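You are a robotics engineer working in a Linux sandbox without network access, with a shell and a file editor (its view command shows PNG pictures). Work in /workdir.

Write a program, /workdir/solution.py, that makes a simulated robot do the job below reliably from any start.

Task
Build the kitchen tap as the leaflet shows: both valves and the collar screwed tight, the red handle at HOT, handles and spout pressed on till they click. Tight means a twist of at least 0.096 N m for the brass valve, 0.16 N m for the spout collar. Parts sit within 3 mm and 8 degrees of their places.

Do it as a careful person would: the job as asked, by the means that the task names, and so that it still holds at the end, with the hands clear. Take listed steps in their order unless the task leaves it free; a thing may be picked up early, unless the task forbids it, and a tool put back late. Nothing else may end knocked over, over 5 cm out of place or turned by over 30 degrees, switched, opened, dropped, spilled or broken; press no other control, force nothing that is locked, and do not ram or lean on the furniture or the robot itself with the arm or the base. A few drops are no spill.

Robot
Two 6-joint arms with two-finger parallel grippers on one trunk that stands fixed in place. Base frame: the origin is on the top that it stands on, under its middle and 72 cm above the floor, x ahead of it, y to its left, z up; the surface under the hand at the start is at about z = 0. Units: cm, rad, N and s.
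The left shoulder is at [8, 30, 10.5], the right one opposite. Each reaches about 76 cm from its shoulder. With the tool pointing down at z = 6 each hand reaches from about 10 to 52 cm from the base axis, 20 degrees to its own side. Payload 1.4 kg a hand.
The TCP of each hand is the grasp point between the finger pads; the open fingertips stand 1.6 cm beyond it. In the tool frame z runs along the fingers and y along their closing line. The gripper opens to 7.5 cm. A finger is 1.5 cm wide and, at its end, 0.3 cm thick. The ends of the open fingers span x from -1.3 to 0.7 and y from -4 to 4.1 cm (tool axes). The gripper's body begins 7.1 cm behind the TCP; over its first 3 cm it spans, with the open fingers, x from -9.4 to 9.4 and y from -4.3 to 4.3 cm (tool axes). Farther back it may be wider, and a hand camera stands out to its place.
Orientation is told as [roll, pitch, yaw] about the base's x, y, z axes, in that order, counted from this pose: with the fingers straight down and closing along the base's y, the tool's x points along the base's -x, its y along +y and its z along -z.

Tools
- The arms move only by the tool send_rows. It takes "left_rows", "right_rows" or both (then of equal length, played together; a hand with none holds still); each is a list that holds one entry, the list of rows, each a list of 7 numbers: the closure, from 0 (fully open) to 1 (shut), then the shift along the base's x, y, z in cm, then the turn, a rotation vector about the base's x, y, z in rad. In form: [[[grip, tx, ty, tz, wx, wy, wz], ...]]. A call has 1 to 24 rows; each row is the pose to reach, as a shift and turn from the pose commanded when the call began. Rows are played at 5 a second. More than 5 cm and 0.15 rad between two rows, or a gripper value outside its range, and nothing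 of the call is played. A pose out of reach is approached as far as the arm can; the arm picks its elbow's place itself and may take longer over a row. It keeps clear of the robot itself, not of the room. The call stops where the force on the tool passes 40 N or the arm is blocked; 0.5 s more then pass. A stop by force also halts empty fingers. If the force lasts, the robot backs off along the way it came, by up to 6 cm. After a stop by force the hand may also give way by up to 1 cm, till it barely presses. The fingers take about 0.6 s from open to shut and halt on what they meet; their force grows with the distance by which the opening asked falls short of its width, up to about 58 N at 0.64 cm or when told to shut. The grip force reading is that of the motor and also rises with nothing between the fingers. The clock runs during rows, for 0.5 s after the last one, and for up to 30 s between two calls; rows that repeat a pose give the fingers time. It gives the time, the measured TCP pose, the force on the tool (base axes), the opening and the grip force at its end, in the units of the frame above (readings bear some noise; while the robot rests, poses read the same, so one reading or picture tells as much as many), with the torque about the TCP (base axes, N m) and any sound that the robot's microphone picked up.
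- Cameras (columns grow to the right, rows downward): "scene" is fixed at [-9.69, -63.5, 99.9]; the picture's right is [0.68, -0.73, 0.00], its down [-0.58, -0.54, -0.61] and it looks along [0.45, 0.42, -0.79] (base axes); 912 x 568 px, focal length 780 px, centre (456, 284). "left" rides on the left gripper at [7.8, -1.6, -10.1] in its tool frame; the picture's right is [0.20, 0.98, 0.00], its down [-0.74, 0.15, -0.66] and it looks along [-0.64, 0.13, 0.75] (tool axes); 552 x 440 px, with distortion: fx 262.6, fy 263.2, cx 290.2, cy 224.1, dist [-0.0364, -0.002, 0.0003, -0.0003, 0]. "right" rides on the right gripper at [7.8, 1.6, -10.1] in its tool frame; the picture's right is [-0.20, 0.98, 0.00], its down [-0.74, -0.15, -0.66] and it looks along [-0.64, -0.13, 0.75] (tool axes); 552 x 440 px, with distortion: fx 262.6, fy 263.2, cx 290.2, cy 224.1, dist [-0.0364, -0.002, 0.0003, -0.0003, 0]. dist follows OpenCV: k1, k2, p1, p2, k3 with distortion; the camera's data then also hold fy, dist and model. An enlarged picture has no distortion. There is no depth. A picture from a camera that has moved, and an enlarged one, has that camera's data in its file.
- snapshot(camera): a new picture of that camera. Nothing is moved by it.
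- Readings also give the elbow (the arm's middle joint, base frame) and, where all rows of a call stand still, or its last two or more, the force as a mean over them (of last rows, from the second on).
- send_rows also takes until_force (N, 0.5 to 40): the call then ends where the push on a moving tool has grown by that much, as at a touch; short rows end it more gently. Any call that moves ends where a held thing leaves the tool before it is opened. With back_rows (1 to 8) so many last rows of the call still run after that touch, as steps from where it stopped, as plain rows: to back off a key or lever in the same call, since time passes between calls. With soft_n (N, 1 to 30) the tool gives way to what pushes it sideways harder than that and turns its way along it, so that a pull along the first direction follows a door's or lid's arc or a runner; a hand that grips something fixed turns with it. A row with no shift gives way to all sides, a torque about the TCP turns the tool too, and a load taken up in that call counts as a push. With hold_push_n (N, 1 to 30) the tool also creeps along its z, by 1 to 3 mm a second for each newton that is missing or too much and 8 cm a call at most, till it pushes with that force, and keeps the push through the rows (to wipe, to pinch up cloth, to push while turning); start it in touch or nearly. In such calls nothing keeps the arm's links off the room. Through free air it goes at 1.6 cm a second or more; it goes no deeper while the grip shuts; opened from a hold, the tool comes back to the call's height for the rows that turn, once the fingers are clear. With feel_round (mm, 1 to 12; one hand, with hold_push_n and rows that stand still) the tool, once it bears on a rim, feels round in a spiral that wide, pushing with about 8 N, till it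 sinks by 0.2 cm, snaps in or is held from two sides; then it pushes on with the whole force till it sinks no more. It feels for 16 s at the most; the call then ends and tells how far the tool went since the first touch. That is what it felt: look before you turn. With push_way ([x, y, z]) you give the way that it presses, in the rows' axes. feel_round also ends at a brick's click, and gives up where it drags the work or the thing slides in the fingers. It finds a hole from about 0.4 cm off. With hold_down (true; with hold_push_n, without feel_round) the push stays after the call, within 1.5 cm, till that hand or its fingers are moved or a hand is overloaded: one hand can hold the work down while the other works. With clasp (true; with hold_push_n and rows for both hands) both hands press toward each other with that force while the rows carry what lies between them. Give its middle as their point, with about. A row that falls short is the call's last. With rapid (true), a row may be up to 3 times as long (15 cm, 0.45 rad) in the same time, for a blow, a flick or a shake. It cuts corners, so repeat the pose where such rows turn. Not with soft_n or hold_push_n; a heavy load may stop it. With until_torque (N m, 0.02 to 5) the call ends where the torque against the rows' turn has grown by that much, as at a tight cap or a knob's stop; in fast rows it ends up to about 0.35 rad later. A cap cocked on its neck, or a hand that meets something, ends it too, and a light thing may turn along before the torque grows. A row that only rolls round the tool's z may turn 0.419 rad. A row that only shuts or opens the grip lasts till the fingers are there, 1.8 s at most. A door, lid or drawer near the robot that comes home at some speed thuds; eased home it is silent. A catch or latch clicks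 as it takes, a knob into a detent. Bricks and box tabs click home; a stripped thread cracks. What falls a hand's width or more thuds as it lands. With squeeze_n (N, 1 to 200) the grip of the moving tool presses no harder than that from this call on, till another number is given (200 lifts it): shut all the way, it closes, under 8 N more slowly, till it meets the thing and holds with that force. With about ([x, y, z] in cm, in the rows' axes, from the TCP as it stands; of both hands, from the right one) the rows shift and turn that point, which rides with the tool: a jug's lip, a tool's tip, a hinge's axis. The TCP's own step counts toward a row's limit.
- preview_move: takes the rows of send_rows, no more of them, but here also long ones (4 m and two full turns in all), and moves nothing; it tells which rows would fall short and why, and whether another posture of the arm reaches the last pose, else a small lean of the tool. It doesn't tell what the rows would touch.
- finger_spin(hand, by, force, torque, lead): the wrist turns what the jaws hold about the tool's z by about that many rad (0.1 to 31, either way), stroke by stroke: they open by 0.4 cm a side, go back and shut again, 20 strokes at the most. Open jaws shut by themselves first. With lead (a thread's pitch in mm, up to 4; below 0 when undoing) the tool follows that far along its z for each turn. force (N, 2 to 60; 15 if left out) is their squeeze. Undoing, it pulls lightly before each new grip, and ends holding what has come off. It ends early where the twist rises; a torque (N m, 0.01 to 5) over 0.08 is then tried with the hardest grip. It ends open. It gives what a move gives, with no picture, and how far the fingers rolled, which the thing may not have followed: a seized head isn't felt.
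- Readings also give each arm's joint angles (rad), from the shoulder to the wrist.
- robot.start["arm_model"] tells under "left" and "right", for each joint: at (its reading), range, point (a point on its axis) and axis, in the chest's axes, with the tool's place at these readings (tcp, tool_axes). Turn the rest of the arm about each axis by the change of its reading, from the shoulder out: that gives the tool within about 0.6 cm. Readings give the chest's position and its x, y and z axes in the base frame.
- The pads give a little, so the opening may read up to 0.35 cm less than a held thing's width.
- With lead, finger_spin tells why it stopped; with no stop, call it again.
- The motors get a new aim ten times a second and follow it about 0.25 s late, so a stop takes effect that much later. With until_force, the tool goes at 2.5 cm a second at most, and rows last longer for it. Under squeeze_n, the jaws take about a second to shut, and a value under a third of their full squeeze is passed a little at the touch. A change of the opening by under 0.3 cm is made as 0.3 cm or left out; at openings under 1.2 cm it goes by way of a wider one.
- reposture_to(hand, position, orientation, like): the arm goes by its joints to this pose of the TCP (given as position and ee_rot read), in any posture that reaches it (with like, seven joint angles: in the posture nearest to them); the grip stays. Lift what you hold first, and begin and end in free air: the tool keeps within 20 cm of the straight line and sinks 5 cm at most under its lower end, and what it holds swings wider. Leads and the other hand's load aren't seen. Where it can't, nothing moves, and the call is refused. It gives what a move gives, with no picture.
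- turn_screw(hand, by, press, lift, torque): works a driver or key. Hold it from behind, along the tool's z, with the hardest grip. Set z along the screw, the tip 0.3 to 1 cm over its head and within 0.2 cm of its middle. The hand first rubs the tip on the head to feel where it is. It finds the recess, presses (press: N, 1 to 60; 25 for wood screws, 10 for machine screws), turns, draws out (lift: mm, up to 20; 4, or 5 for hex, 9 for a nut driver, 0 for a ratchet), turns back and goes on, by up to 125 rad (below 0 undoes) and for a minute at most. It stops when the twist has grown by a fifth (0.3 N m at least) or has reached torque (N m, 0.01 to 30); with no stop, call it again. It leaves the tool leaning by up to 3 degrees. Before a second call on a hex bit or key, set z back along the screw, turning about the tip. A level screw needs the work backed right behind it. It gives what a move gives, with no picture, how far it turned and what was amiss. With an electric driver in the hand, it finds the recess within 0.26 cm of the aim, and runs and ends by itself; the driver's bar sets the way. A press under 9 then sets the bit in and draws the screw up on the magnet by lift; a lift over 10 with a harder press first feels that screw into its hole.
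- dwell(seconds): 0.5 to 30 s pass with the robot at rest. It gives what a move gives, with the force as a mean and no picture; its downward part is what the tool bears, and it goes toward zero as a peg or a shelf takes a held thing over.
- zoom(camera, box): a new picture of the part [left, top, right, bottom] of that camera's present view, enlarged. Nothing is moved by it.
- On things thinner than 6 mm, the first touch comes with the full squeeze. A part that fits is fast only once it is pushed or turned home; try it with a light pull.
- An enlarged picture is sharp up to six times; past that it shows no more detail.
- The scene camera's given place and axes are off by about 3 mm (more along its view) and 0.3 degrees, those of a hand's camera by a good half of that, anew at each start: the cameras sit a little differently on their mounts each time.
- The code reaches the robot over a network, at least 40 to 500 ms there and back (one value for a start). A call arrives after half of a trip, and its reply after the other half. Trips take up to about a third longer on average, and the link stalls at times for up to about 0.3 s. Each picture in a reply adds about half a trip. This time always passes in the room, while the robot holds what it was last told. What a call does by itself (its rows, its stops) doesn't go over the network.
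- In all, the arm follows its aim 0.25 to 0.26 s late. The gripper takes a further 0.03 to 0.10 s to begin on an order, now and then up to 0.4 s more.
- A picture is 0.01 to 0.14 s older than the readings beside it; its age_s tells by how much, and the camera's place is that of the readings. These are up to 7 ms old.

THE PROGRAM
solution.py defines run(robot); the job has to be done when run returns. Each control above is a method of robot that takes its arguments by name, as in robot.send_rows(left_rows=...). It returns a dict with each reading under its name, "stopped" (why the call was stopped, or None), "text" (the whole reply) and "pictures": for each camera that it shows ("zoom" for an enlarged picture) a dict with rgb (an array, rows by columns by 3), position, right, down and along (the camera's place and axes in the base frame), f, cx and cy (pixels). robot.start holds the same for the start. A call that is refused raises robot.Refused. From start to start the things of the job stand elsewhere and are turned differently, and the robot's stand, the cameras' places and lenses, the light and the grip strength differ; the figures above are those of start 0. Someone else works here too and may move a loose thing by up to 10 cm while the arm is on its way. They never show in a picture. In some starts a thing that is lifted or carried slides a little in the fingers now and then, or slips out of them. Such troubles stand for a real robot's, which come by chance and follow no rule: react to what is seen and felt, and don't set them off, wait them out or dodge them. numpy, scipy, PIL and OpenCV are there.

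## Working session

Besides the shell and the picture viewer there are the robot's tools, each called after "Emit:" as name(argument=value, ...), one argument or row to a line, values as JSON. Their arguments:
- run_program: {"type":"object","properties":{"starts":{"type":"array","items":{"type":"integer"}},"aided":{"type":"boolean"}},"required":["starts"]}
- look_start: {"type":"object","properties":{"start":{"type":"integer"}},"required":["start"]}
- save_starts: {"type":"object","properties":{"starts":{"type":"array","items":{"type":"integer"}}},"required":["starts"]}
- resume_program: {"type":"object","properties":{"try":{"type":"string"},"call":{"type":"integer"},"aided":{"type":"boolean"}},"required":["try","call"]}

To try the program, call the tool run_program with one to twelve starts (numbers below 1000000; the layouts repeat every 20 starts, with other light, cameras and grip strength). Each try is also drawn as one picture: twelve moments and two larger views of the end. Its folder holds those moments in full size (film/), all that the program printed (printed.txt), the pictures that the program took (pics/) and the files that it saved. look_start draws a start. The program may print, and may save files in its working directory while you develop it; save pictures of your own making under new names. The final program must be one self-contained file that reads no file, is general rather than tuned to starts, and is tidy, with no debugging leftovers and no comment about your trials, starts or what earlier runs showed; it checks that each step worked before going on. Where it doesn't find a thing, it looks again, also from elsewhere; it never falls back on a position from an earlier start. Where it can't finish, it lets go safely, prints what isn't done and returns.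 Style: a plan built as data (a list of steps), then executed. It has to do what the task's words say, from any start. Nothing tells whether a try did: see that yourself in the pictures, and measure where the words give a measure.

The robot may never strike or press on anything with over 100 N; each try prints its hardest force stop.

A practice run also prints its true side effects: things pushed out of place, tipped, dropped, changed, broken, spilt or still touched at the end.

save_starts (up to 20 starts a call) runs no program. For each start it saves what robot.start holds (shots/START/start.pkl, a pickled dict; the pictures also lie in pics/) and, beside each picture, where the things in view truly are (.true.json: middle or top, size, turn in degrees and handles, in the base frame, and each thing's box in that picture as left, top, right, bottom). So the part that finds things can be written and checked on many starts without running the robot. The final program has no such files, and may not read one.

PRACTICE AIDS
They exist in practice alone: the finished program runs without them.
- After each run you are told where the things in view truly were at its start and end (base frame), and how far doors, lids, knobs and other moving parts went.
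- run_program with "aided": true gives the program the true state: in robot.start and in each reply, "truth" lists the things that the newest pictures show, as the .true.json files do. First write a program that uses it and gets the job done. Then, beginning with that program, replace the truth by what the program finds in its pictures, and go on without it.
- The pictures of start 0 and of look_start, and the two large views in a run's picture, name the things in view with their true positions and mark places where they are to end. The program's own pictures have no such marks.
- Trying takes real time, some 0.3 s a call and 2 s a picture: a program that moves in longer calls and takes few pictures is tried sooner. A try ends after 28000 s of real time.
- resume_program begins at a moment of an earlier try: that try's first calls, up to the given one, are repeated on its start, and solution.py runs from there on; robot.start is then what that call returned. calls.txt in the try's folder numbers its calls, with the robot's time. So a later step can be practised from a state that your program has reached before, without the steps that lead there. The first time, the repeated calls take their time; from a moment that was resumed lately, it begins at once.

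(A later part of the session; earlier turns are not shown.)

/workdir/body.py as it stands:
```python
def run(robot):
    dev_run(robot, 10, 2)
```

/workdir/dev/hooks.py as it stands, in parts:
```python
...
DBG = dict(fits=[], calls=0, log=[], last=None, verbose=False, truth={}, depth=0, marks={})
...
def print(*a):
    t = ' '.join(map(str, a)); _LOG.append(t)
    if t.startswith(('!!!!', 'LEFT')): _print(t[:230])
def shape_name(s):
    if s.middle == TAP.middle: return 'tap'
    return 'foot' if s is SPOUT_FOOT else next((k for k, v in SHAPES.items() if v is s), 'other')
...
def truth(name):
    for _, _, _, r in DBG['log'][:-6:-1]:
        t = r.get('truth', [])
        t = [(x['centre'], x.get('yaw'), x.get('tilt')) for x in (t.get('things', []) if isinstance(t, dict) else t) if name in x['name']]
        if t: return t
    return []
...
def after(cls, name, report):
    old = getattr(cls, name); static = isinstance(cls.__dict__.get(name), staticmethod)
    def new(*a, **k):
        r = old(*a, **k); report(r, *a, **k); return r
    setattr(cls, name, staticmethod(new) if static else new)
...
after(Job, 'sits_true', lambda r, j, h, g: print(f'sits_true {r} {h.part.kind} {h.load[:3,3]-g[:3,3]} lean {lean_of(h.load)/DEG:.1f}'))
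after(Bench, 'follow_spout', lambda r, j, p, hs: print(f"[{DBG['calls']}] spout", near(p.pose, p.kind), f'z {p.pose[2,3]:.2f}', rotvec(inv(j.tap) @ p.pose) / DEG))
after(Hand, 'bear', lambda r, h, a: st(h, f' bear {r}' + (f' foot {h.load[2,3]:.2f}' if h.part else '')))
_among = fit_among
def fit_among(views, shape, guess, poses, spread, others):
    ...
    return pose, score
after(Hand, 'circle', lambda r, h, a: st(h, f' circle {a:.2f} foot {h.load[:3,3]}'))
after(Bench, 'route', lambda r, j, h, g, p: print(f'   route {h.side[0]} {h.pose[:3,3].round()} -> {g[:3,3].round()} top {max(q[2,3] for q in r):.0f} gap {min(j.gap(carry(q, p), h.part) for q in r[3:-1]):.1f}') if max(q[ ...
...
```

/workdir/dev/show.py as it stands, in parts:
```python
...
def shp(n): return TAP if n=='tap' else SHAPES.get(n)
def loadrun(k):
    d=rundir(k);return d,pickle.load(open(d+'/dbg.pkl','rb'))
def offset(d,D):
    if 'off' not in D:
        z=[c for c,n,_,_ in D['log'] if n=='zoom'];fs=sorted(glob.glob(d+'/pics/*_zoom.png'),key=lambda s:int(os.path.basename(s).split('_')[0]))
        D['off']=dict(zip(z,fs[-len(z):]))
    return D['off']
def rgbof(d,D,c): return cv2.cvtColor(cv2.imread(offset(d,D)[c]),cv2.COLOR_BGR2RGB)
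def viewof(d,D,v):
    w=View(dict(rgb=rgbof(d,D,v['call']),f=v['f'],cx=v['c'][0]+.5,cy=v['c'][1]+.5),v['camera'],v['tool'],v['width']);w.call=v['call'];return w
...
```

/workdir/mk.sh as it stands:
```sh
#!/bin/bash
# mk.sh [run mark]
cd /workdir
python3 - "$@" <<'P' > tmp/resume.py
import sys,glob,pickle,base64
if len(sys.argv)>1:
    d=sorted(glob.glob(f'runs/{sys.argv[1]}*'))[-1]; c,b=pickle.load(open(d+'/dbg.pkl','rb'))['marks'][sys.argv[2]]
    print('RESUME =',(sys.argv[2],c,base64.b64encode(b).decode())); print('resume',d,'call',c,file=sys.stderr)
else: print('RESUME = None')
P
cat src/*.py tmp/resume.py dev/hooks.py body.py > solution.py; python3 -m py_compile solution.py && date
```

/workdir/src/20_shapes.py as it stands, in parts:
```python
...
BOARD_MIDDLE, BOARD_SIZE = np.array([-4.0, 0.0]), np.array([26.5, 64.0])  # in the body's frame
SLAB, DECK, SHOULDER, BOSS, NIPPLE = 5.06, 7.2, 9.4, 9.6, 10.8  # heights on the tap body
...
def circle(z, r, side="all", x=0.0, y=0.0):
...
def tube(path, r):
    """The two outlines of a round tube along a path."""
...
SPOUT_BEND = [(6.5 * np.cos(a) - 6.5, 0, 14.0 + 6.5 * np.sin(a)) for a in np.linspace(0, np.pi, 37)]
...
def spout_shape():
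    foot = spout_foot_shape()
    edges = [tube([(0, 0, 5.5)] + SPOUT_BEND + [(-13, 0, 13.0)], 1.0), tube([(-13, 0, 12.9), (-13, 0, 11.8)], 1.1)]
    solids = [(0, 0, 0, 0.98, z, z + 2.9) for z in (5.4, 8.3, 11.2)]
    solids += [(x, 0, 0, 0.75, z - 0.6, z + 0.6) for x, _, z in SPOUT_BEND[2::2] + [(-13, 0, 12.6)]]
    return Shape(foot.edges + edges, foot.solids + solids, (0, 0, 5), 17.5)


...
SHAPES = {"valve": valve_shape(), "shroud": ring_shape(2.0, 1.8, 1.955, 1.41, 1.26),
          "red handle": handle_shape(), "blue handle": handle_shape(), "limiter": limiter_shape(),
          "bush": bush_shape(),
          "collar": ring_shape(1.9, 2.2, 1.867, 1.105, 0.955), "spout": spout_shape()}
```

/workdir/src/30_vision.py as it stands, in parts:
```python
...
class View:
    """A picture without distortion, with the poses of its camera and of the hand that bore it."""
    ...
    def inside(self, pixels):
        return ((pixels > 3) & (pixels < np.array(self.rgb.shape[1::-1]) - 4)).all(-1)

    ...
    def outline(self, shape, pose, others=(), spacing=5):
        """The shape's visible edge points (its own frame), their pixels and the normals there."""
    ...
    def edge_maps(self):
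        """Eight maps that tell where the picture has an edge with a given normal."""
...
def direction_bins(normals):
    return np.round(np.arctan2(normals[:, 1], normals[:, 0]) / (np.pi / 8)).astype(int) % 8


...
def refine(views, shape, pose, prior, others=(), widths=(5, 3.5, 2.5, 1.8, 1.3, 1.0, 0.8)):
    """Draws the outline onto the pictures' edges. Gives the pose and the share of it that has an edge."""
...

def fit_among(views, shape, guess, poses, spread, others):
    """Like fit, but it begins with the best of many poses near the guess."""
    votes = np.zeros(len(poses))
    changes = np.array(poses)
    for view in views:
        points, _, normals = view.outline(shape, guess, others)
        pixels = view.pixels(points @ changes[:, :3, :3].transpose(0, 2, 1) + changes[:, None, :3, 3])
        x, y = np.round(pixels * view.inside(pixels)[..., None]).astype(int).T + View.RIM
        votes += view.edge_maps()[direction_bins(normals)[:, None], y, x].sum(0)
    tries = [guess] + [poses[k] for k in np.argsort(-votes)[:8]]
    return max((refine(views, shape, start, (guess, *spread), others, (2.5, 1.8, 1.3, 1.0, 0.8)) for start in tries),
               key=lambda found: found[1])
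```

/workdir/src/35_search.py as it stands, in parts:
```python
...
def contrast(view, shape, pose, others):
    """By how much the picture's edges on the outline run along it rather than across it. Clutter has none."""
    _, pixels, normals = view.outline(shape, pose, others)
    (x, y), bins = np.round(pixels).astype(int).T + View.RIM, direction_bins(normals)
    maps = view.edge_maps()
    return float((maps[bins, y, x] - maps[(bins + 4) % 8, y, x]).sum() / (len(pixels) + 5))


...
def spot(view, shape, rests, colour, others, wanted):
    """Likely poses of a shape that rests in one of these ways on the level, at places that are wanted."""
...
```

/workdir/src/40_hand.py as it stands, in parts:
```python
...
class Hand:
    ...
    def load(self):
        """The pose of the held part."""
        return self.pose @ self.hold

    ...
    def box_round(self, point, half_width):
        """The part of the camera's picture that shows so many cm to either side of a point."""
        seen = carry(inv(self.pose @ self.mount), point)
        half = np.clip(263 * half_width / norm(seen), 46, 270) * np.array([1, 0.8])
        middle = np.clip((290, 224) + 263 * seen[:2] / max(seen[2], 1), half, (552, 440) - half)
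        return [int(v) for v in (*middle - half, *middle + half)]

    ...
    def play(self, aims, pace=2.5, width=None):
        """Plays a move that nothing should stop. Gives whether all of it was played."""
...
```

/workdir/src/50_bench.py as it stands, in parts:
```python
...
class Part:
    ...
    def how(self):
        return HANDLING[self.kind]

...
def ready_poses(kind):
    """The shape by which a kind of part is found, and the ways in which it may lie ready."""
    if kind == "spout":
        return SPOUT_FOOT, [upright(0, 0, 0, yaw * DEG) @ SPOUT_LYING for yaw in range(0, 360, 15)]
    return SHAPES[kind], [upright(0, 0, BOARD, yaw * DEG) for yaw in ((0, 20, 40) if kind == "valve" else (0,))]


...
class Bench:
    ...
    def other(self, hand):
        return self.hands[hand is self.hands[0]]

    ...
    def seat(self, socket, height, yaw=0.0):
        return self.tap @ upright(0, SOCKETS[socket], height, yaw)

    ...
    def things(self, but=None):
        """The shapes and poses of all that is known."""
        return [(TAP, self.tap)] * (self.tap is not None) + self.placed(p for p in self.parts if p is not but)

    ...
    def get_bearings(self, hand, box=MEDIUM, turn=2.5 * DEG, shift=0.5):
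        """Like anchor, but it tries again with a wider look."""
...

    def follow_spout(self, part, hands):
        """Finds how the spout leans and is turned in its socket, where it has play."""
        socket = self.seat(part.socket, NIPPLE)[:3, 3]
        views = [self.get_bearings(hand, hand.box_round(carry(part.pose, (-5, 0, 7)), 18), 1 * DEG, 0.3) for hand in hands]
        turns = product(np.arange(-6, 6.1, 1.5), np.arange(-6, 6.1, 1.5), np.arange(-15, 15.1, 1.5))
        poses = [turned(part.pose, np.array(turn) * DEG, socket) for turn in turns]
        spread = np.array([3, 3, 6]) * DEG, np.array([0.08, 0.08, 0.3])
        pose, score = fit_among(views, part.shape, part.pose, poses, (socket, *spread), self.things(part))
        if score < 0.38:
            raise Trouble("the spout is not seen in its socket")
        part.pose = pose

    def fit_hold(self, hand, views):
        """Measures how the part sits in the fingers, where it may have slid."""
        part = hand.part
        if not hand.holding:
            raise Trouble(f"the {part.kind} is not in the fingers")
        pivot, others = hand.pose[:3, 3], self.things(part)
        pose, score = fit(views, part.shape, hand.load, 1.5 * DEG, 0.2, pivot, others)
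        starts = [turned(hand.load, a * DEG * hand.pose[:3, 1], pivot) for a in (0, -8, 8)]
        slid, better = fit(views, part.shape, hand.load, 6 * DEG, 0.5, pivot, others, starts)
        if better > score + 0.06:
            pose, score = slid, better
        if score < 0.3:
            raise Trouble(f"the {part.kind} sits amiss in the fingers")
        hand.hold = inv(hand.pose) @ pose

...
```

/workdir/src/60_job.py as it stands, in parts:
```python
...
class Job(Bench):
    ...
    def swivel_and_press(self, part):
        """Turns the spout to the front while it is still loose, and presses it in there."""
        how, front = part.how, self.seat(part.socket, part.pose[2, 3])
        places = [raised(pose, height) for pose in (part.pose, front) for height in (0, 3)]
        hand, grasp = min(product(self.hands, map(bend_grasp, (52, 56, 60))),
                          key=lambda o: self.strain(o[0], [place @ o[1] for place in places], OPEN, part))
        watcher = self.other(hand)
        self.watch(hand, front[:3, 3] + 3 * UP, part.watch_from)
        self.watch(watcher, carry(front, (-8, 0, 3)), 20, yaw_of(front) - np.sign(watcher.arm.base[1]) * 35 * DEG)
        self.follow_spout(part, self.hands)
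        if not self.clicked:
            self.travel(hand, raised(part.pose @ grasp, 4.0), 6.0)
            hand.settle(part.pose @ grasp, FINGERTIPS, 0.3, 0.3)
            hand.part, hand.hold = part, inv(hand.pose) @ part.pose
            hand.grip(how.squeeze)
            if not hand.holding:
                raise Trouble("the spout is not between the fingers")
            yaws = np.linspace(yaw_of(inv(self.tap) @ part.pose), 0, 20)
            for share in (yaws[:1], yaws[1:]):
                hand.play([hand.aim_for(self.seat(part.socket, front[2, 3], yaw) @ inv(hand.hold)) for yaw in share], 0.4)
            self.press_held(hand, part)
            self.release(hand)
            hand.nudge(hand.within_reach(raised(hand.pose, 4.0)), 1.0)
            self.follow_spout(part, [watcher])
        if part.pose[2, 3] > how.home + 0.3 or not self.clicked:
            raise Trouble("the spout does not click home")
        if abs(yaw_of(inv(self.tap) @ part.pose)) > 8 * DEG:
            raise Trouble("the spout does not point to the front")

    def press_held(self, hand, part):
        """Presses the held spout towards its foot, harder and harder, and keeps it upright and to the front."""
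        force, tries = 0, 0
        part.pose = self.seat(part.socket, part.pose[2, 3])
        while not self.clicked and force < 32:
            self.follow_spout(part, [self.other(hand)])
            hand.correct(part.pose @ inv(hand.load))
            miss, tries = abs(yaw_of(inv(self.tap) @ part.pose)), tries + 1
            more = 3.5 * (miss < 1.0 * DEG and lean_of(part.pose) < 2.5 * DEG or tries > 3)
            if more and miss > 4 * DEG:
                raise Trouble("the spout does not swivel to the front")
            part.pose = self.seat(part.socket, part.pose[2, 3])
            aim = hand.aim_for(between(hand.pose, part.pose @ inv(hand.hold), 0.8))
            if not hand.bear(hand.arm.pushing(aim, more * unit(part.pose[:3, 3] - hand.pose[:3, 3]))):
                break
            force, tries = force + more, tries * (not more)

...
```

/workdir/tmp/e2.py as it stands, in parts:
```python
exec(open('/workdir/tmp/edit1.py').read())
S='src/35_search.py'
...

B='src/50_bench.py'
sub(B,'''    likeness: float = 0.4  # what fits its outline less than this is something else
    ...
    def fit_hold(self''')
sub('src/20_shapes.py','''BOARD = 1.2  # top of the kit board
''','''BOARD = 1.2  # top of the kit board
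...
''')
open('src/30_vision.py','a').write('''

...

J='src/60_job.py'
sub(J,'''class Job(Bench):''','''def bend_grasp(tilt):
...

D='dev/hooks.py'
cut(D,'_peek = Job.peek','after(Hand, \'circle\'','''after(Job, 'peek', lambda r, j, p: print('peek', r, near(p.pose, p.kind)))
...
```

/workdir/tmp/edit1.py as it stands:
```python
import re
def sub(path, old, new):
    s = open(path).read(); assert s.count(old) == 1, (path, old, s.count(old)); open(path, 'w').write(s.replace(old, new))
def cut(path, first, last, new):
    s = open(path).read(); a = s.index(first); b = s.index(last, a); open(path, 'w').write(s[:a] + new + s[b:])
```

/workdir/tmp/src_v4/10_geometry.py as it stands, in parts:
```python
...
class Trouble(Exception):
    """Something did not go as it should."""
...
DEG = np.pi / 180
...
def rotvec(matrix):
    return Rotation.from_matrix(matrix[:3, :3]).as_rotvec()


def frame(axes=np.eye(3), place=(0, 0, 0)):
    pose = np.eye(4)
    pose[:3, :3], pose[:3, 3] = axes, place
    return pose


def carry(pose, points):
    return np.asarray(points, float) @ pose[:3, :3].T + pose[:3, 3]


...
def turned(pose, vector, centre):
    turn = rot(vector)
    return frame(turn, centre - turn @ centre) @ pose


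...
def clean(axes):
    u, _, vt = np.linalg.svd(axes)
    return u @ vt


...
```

View /workdir/tmp/a.png

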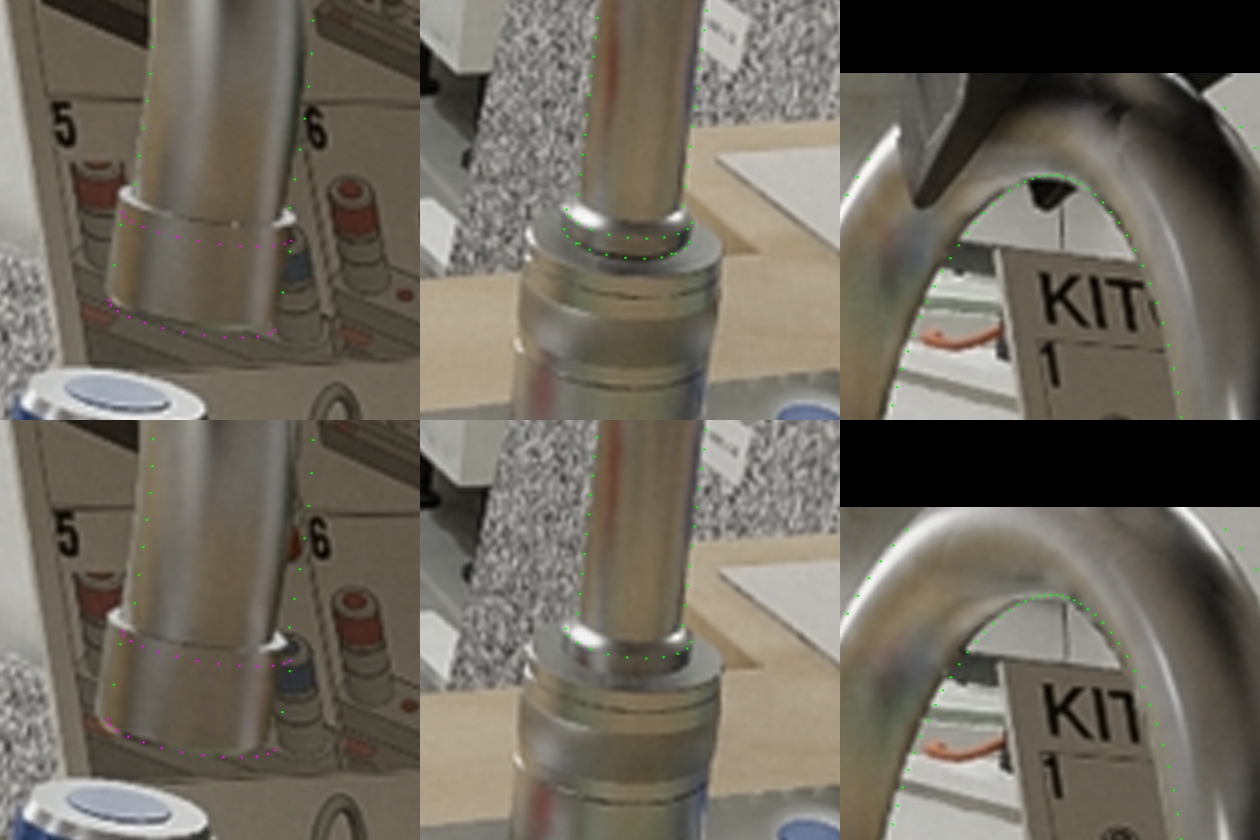

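```bash
cd /workdir && cat > tmp/e3.py <<'E'
exec(open('/workdir/tmp/edit1.py').read())
sub('src/20_shapes.py','''    edges = [tube([(0, 0, 5.5)] + SPOUT_BEND + [(-13, 0, 13.0)], 1.0), tube([(-13, 0, 12.9), (-13, 0, 11.8)], 1.1)]
''','''    edges = [tube([(0, 0, 5.5)] + SPOUT_BEND + [(-13, 0, 13.2)], 1.0), tube([(-13, 0, 13.0), (-13, 0, 11.8)], 1.11),
             circle(13.08, 1.11, "near", x=-13), circle(11.7, 1.11, "near", x=-13)]
''')
s=open('src/30_vision.py').read()
s=s[:s.index('def fit_among')]+'''def fit_pivoting(views, shape, guess, pivot, turn_spread, shift_spread, others):
    """Like fit, for a long shape that can do little but turn about a pivot."""
    turns = np.array(list(product(*(np.arange(-2.5 * spread, 2.6 * spread, 1.2 * DEG) for spread in turn_spread))))
    starts = np.array([turned(guess, turn, pivot) for turn in turns])
    votes = np.zeros(len(starts))
    for view in views:
        points, _, normals = view.outline(shape, guess, others)
        pixels = view.pixels(points @ starts[:, :3, :3].transpose(0, 2, 1) + starts[:, None, :3, 3])
        x, y = np.round(pixels * view.inside(pixels)[..., None]).astype(int).T + View.RIM
        votes += view.edge_maps()[direction_bins(normals)[:, None], y, x].sum(0)

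    def merit(found):
        change = found[0] @ inv(guess)
        strain = np.r_[rotvec(change) / turn_spread, (carry(change, pivot) - pivot) / shift_spread]
        return found[1] - 0.01 * strain @ strain

    prior = guess, pivot, turn_spread, shift_spread
    tries = [guess, *starts[np.argsort(-votes)[:10]]]
    return max((refine(views, shape, start, prior, others, (2.5, 1.8, 1.3, 1.0, 0.8)) for start in tries), key=merit)
'''
open('src/30_vision.py','w').write(s)
cut('src/50_bench.py','    def follow_spout','    def fit_hold','''    def follow_spout(self, part, hands, lean):
        """Finds how the spout leans and is turned in its socket, where it has play."""
        views = [self.get_bearings(hand, hand.box_round(carry(part.pose, (-5, 0, 7)), 18), 1 * DEG, 0.3) for hand in hands]
        pose, score = fit_pivoting(views, part.shape, part.pose, self.seat(part.socket, NIPPLE)[:3, 3],
                                   np.array([lean, lean, 6 * DEG]), np.array([0.1, 0.1, 0.2]), self.things(part))
        if score < 0.38:
            raise Trouble("the spout is not seen in its socket")
        part.pose = pose

''')
J='src/60_job.py'
sub(J,'self.follow_spout(part, self.hands)','self.follow_spout(part, self.hands, 3 * DEG)')
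sub(J,'''            self.follow_spout(part, [watcher])''','''            part.pose = self.seat(part.socket, how.home if self.clicked else part.pose[2, 3])
            self.follow_spout(part, [watcher], 1 * DEG if self.clicked else 3 * DEG)''')
sub(J,'self.follow_spout(part, [self.other(hand)])','self.follow_spout(part, [self.other(hand)], 1.5 * DEG)')
D='dev/hooks.py'
cut(D,'_among = fit_among',"after(Hand, 'circle'",'''_among = fit_pivoting
def fit_pivoting(views, shape, guess, pivot, turn, shift, others):
    pose, score = _among(views, shape, guess, pivot, turn, shift, others)
    DBG['fits'].append(dict(views=[dict(call=v.call, f=v.focal, c=v.centre, camera=v.camera, tool=v.tool, width=v.width, strangers=v.strangers) for v in views],
        shape=shape_name(shape), guess=guess, spread=(pivot, turn, shift), among=True, tap=DBG['job'].tap, truth=truth('swan'), world=DBG.get('world'), others=[(shape_name(s), p) for s, p in others], pose=pose, score=score, contrast=contrast(views[0], shape, pose, others)))
    print(f"   fit#{len(DBG['fits'])-1} {[v.call for v in views]} among {score:.2f}")
    return pose, score
''')
sub(D,"lambda r, j, p, hs: print","lambda r, j, p, hs, l: print")
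E
python3 tmp/e3.py; cat > tmp/t60.py <<'E'
import sys,time; sys.path.insert(0,'/workdir/dev')
from show import *
d,D=loadrun('027_start22');rng=np.random.default_rng(0)
for f in D['fits']:
    if not f.get('among'): continue
    vs=[]
    for q in f['views']:
        v=viewof(d,D,q);v.strangers=q['strangers'];vs.append(v)
    o=[];t=time.time()
    for k in range(3):
        g=f['guess'].copy()
        if len(vs)==1: g[2,3]=max(g[2,3],8.7); g=turned(g,rng.normal(size=3)*np.array([1,1,4])*DEG*(k>0),f['spread'][0])
        l=1.5*DEG if len(vs)==1 else 3*DEG
        p,s=fit_pivoting(vs,SHAPES['spout'],g,f['spread'][0],np.array([l,l,6*DEG]),np.array([.1,.1,.2]),[(shp(a),b) for a,b in f['others']])
        o.append(f"{s:.2f} z{p[2,3]:.2f} {(rotvec(inv(f['tap'])@p)/DEG).round(1)}")
    print(f['truth'],*o,'%.1fs'%((time.time()-t)/3))
E
python3 tmp/t60.py
```

```text
[([33.2, -10.1, 20.1], -25.0, 4)] 0.68 z9.62 [ 0.1 -3.7 64.9] 0.68 z9.62 [ 0.1 -3.7 64.9] 0.68 z9.62 [ 0.1 -3.7 64.9] 1.3s
[([30.0, -4.4, 19.6], -88.0, 1)] 0.51 z9.53 [2.3 1.8 1.4] 0.57 z9.32 [-0.1 -1.6 12.7] 0.50 z9.51 [2.5 1.9 1.3] 0.6s
[([29.4, -3.7, 19.4], -90.0, 4)] 0.75 z9.01 [-1.9 -3.8 -0.9] 0.75 z9.02 [-1.9 -3.8 -0.9] 0.75 z9.02 [-1.9 -3.8 -0.9] 0.6s
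[([29.8, -3.9, 19.8], -90.0, 2)] 0.72 z9.16 [-0.8 -1.8 -0.8] 0.70 z9.11 [-0.6 -1.2 -0.7] 0.71 z9.10 [-0.6 -1.2 -0.7] 0.6s
[([30.1, -4.0, 19.7], -90.0, 0)] 0.73 z8.84 [-0.5 -0.2 -0.5] 0.74 z8.85 [-0.5 -0.2 -0.6] 0.74 z8.85 [-0.5 -0.2 -0.6] 0.6s
[([30.1, -4.0, 19.6], -90.0, 1)] 0.73 z8.71 [-0.5  0.2 -0.1] 0.72 z8.71 [-0.5  0.2 -0.2] 0.72 z8.70 [-0.4  0.3 -0.1] 0.6s
[([30.1, -4.1, 19.6], -89.0, 0)] 0.72 z8.70 [-0.2  0.1  0.2] 0.72 z8.69 [-0.1  0.2  0.2] 0.72 z8.70 [-0.2  0.1  0.2] 0.6s
[([30.1, -4.1, 19.5], -89.0, 0)] 0.72 z8.66 [-0.1  0.   0.3] 0.72 z8.67 [-0.1 -0.   0.3] 0.72 z8.67 [-0.1 -0.   0.3] 0.6s
[([30.1, -4.1, 19.5], -89.0, 0)] 0.71 z8.63 [0.  0.3 0. ] 0.71 z8.62 [0.1 0.4 0. ] 0.71 z8.65 [-0.1  0.   0.1] 0.6s
[([30.1, -4.1, 19.5], -89.0, 0)] 0.73 z8.68 [-0.3 -0.3 -0. ] 0.73 z8.68 [-0.3 -0.3  0. ] 0.72 z8.66 [-0.2 -0.2  0. ] 0.6s
[([30.0, -3.9, 19.4], -90.0, 1)] 0.74 z8.63 [-0.9 -0.9 -0.7] 0.74 z8.64 [-0.9 -0.9 -0.7] 0.74 z8.64 [-0.9 -0.9 -0.7] 0.6s
[([30.1, -4.0, 19.4], -90.0, 0)] 0.72 z8.60 [-0.3 -0.4 -0.8] 0.72 z8.60 [-0.3 -0.4 -0.7] 0.72 z8.61 [-0.3 -0.4 -0.8] 0.6s
```

```bash
cd /workdir && cat > tmp/e4.py <<'E'
exec(open('/workdir/tmp/edit1.py').read())
J='src/60_job.py'
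sub(J,'''        how, front = part.how, self.seat(part.socket, part.pose[2, 3])
''','''        how, front = part.how, self.seat(part.socket, min(part.pose[2, 3], part.how.let_go))
''')
sub(J,'''        part.pose = self.seat(part.socket, part.pose[2, 3])
        while not self.clicked and force < 32:
''','''        while not self.clicked and force < 32:
            part.pose = self.seat(part.socket, part.how.home + 0.25)
''')
sub('src/50_bench.py','np.array([0.1, 0.1, 0.2])','np.array([0.1, 0.1, 0.3])')
E
python3 tmp/e4.py; cat > dev/lint.py <<'E'
import ast,builtins,sys,symtable,glob
src=''.join(open(f).read() for f in sorted(glob.glob('/workdir/src/*.py')))
t=symtable.symtable(src,'s','exec');G={s.get_name() for s in t.get_symbols() if s.is_assigned() or s.is_imported() or s.is_namespace()}
used=set()
def walk(t):
    for s in t.get_symbols():
        if s.is_global() and s.is_referenced():
            used.add(s.get_name())
            if s.get_name() not in G and not hasattr(builtins,s.get_name()): print('undefined',s.get_name(),'in',t.get_name())
        elif t.get_type()=='function' and s.is_local() and not s.is_referenced() and s.get_name() not in('_','self','.0') and not any(s.get_name() in [x.get_name() for x in c.get_symbols()] for c in t.get_children()): print('unused local',s.get_name(),'in',t.get_name())
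    for c in t.get_children(): walk(c)
walk(t);print('unused globals',G-used)
tree=ast.parse(src);attrs={n.attr for n in ast.walk(tree) if isinstance(n,ast.Attribute) and isinstance(n.ctx,ast.Load)}
defs={f.name for c in tree.body if isinstance(c,ast.ClassDef) for f in c.body if isinstance(f,ast.FunctionDef)}
stored={n.attr for n in ast.walk(tree) if isinstance(n,ast.Attribute) and isinstance(n.ctx,ast.Store)}|{n.target.id for n in ast.walk(tree) if isinstance(n,ast.AnnAssign)}
print('unused methods',defs-attrs,'unused attrs',stored-attrs)
print('unknown',{n.attr for n in ast.walk(tree) if isinstance(n,ast.Attribute) and isinstance(n.value,ast.Name) and n.value.id in('self','hand','watcher','part','how','job','view','step')}-defs-stored)
print('lines',src.count('\n'),'long',[i+1 for i,l in enumerate(src.split('\n')) if len(l)>125])
E
python3 dev/lint.py; cat > tmp/t61.py <<'E'
import sys,time; sys.path.insert(0,'/workdir/dev')
from show import *
for k in (22,27,29,30):
    d,D=loadrun(f'024_start{k}')
    z=[(c,kw,r) for c,n,kw,r in D['log'] if n=='zoom' and c<140 and kw['camera']=='right' and kw['box'][2]-kw['box'][0]==340 and kw['box'][1]==0]
    o=[];t=time.time()
    for c,kw,r in z[3:9]:
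        f=offset(d,D)[c];j=json.load(open(f[:-4]+'.json'))
        cam=frame(clean(np.array([j['right'],j['down'],j['along']]).T),j['position'])
        v=View(dict(rgb=rgbof(d,D,c),f=j['f'],cx=j['cx'],cy=j['cy']),cam)
        s,rests=ready_poses('spout')
        o.append((c,[carry(p,s.middle)[:2].round() for p in spot(v,s,rests,'pale brass',[],lambda p:(np.abs(p[...,:2]-(32.5,-4))<BOARD_SIZE/2+5).all(-1))]))
    print(k,o,'%.1f'%(time.time()-t))
E
python3 tmp/t61.py; sed -n '/def swivel_and_press/,/# -- parts that only/p' src/60_job.py
```

```text
unused local moved in joined
unused local x0 in joined
unused local y0 in joined
unused local z in joined
unused local s in along
unused local width in gripper_points
unused local thickness in gripper_points
unused local reach in fit
unused local radius in circle
unused local middle in fit_standing
unused local held in placed
unused local sight in anchor
unused local name in genexpr
unused local place in identify
unused local foot in spout_from_foot
unused local thorough in review
unused globals {'run'}
unused methods {'__str__', '__init__'} unused attrs set()
unknown {'STIFFNESS', 'RIM'}
lines 1701 long [270, 1176, 1643]
22 [(42, [array([47.,  5.])]), (43, [array([47.,  5.]), array([ 37., -14.])]), (44, [array([46.,  7.]), array([35., 18.]), array([45.,  3.]), array([37., 18.]), array([34., 16.])]), (58, [array([ 29., -21.])]), (59, [array([ 25., -20.]), array([ 28., -20.])]), (60, [array([ 25., -20.]), array([ 28., -20.])])] 4.1
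27 [(42, [array([45., -0.]), array([41., -1.])]), (43, [array([44.,  1.])]), (44, [array([44.,  0.]), array([42., -0.]), array([33., 10.]), array([45., -1.])]), (60, []), (61, [array([ 24., -22.])]), (62, [array([ 24., -22.])])] 3.2
29 [(42, [array([ 36., -16.]), array([46.,  4.])]), (43, [array([49.,  5.]), array([46.,  3.])]), (44, [array([46.,  3.]), array([49.,  4.])]), (59, []), (60, [array([ 24., -21.])]), (61, [array([ 24., -21.])])] 3.2
30 [(42, [array([46.,  1.]), array([ 34., -16.]), array([49.,  2.])]), (43, [array([49.,  2.]), array([ 34., -17.]), array([45.,  2.])]), (44, [array([46.,  2.]), array([49.,  2.]), array([45., -0.]), array([46.,  1.]), array([47., 14.])]), (59, [array([ 43., -26.]), array([ 37., -33.])]), (60, [array([ 25., -21.]), array([ 43., -26.])]), (61, [array([ 25., -21.])])] 6.2
    def swivel_and_press(self, part):
        """Turns the spout to the front while it is still loose, and presses it in there."""
        how, front = part.how, self.seat(part.socket, min(part.pose[2, 3], part.how.let_go))
        places = [raised(pose, height) for pose in (part.pose, front) for height in (0, 3)]
        hand, grasp = min(product(self.hands, map(bend_grasp, (52, 56, 60))),
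                          key=lambda o: self.strain(o[0], [place @ o[1] for place in places], OPEN, part))
        watcher = self.other(hand)
        self.watch(hand, front[:3, 3] + 3 * UP, part.watch_from)
        self.watch(watcher, carry(front, (-8, 0, 3)), 20, yaw_of(front) - np.sign(watcher.arm.base[1]) * 35 * DEG)
        self.follow_spout(part, self.hands, 3 * DEG)
        if not self.clicked:
            self.travel(hand, raised(part.pose @ grasp, 4.0), 6.0)
            hand.settle(part.pose @ grasp, FINGERTIPS, 0.3, 0.3)
            hand.part, hand.hold = part, inv(hand.pose) @ part.pose
            hand.grip(how.squeeze)
            if not hand.holding:
                raise Trouble("the spout is not between the fingers")
            yaws = np.linspace(yaw_of(inv(self.tap) @ part.pose), 0, 20)
            for share in (yaws[:1], yaws[1:]):
                hand.play([hand.aim_for(self.seat(part.socket, front[2, 3], yaw) @ inv(hand.hold)) for yaw in share], 0.4)
            self.press_held(hand, part)
            self.release(hand)
            hand.nudge(hand.within_reach(raised(hand.pose, 4.0)), 1.0)
            part.pose = self.seat(part.socket, how.home if self.clicked else part.pose[2, 3])
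            self.follow_spout(part, [watcher], 1 * DEG if self.clicked else 3 * DEG)
        if part.pose[2, 3] > how.home + 0.3 or not self.clicked:
            raise Trouble("the spout does not click home")
        if abs(yaw_of(inv(self.tap) @ part.pose)) > 8 * DEG:
            raise Trouble("the spout does not point to the front")

    def press_held(self, hand, part):
        """Presses the held spout towards its foot, harder and harder, and keeps it upright and to the front."""
        force, tries = 0, 0
        while not self.clicked and force < 32:
            part.pose = self.seat(part.socket, part.how.home + 0.25)
            self.follow_spout(part, [self.other(hand)], 1.5 * DEG)
            hand.correct(part.pose @ inv(hand.load))
            miss, tries = abs(yaw_of(inv(self.tap) @ part.pose)), tries + 1
            more = 3.5 * (miss < 1.0 * DEG and lean_of(part.pose) < 2.5 * DEG or tries > 3)
            if more and miss > 4 * DEG:
                raise Trouble("the spout does not swivel to the front")
            part.pose = self.seat(part.socket, part.pose[2, 3])
            aim = hand.aim_for(between(hand.pose, part.pose @ inv(hand.hold), 0.8))
            if not hand.bear(hand.arm.pushing(aim, more * unit(part.pose[:3, 3] - hand.pose[:3, 3]))):
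                break
            force, tries = force + more, tries * (not more)

    # -- parts that only drop into place
```

```bash
cd /workdir && printf 'def run(robot):\n    dev_run(robot, 10, 4)\n' > body.py && ./mk.sh && cp -r src tmp/src_v5
```

```text
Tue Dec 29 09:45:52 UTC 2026
```

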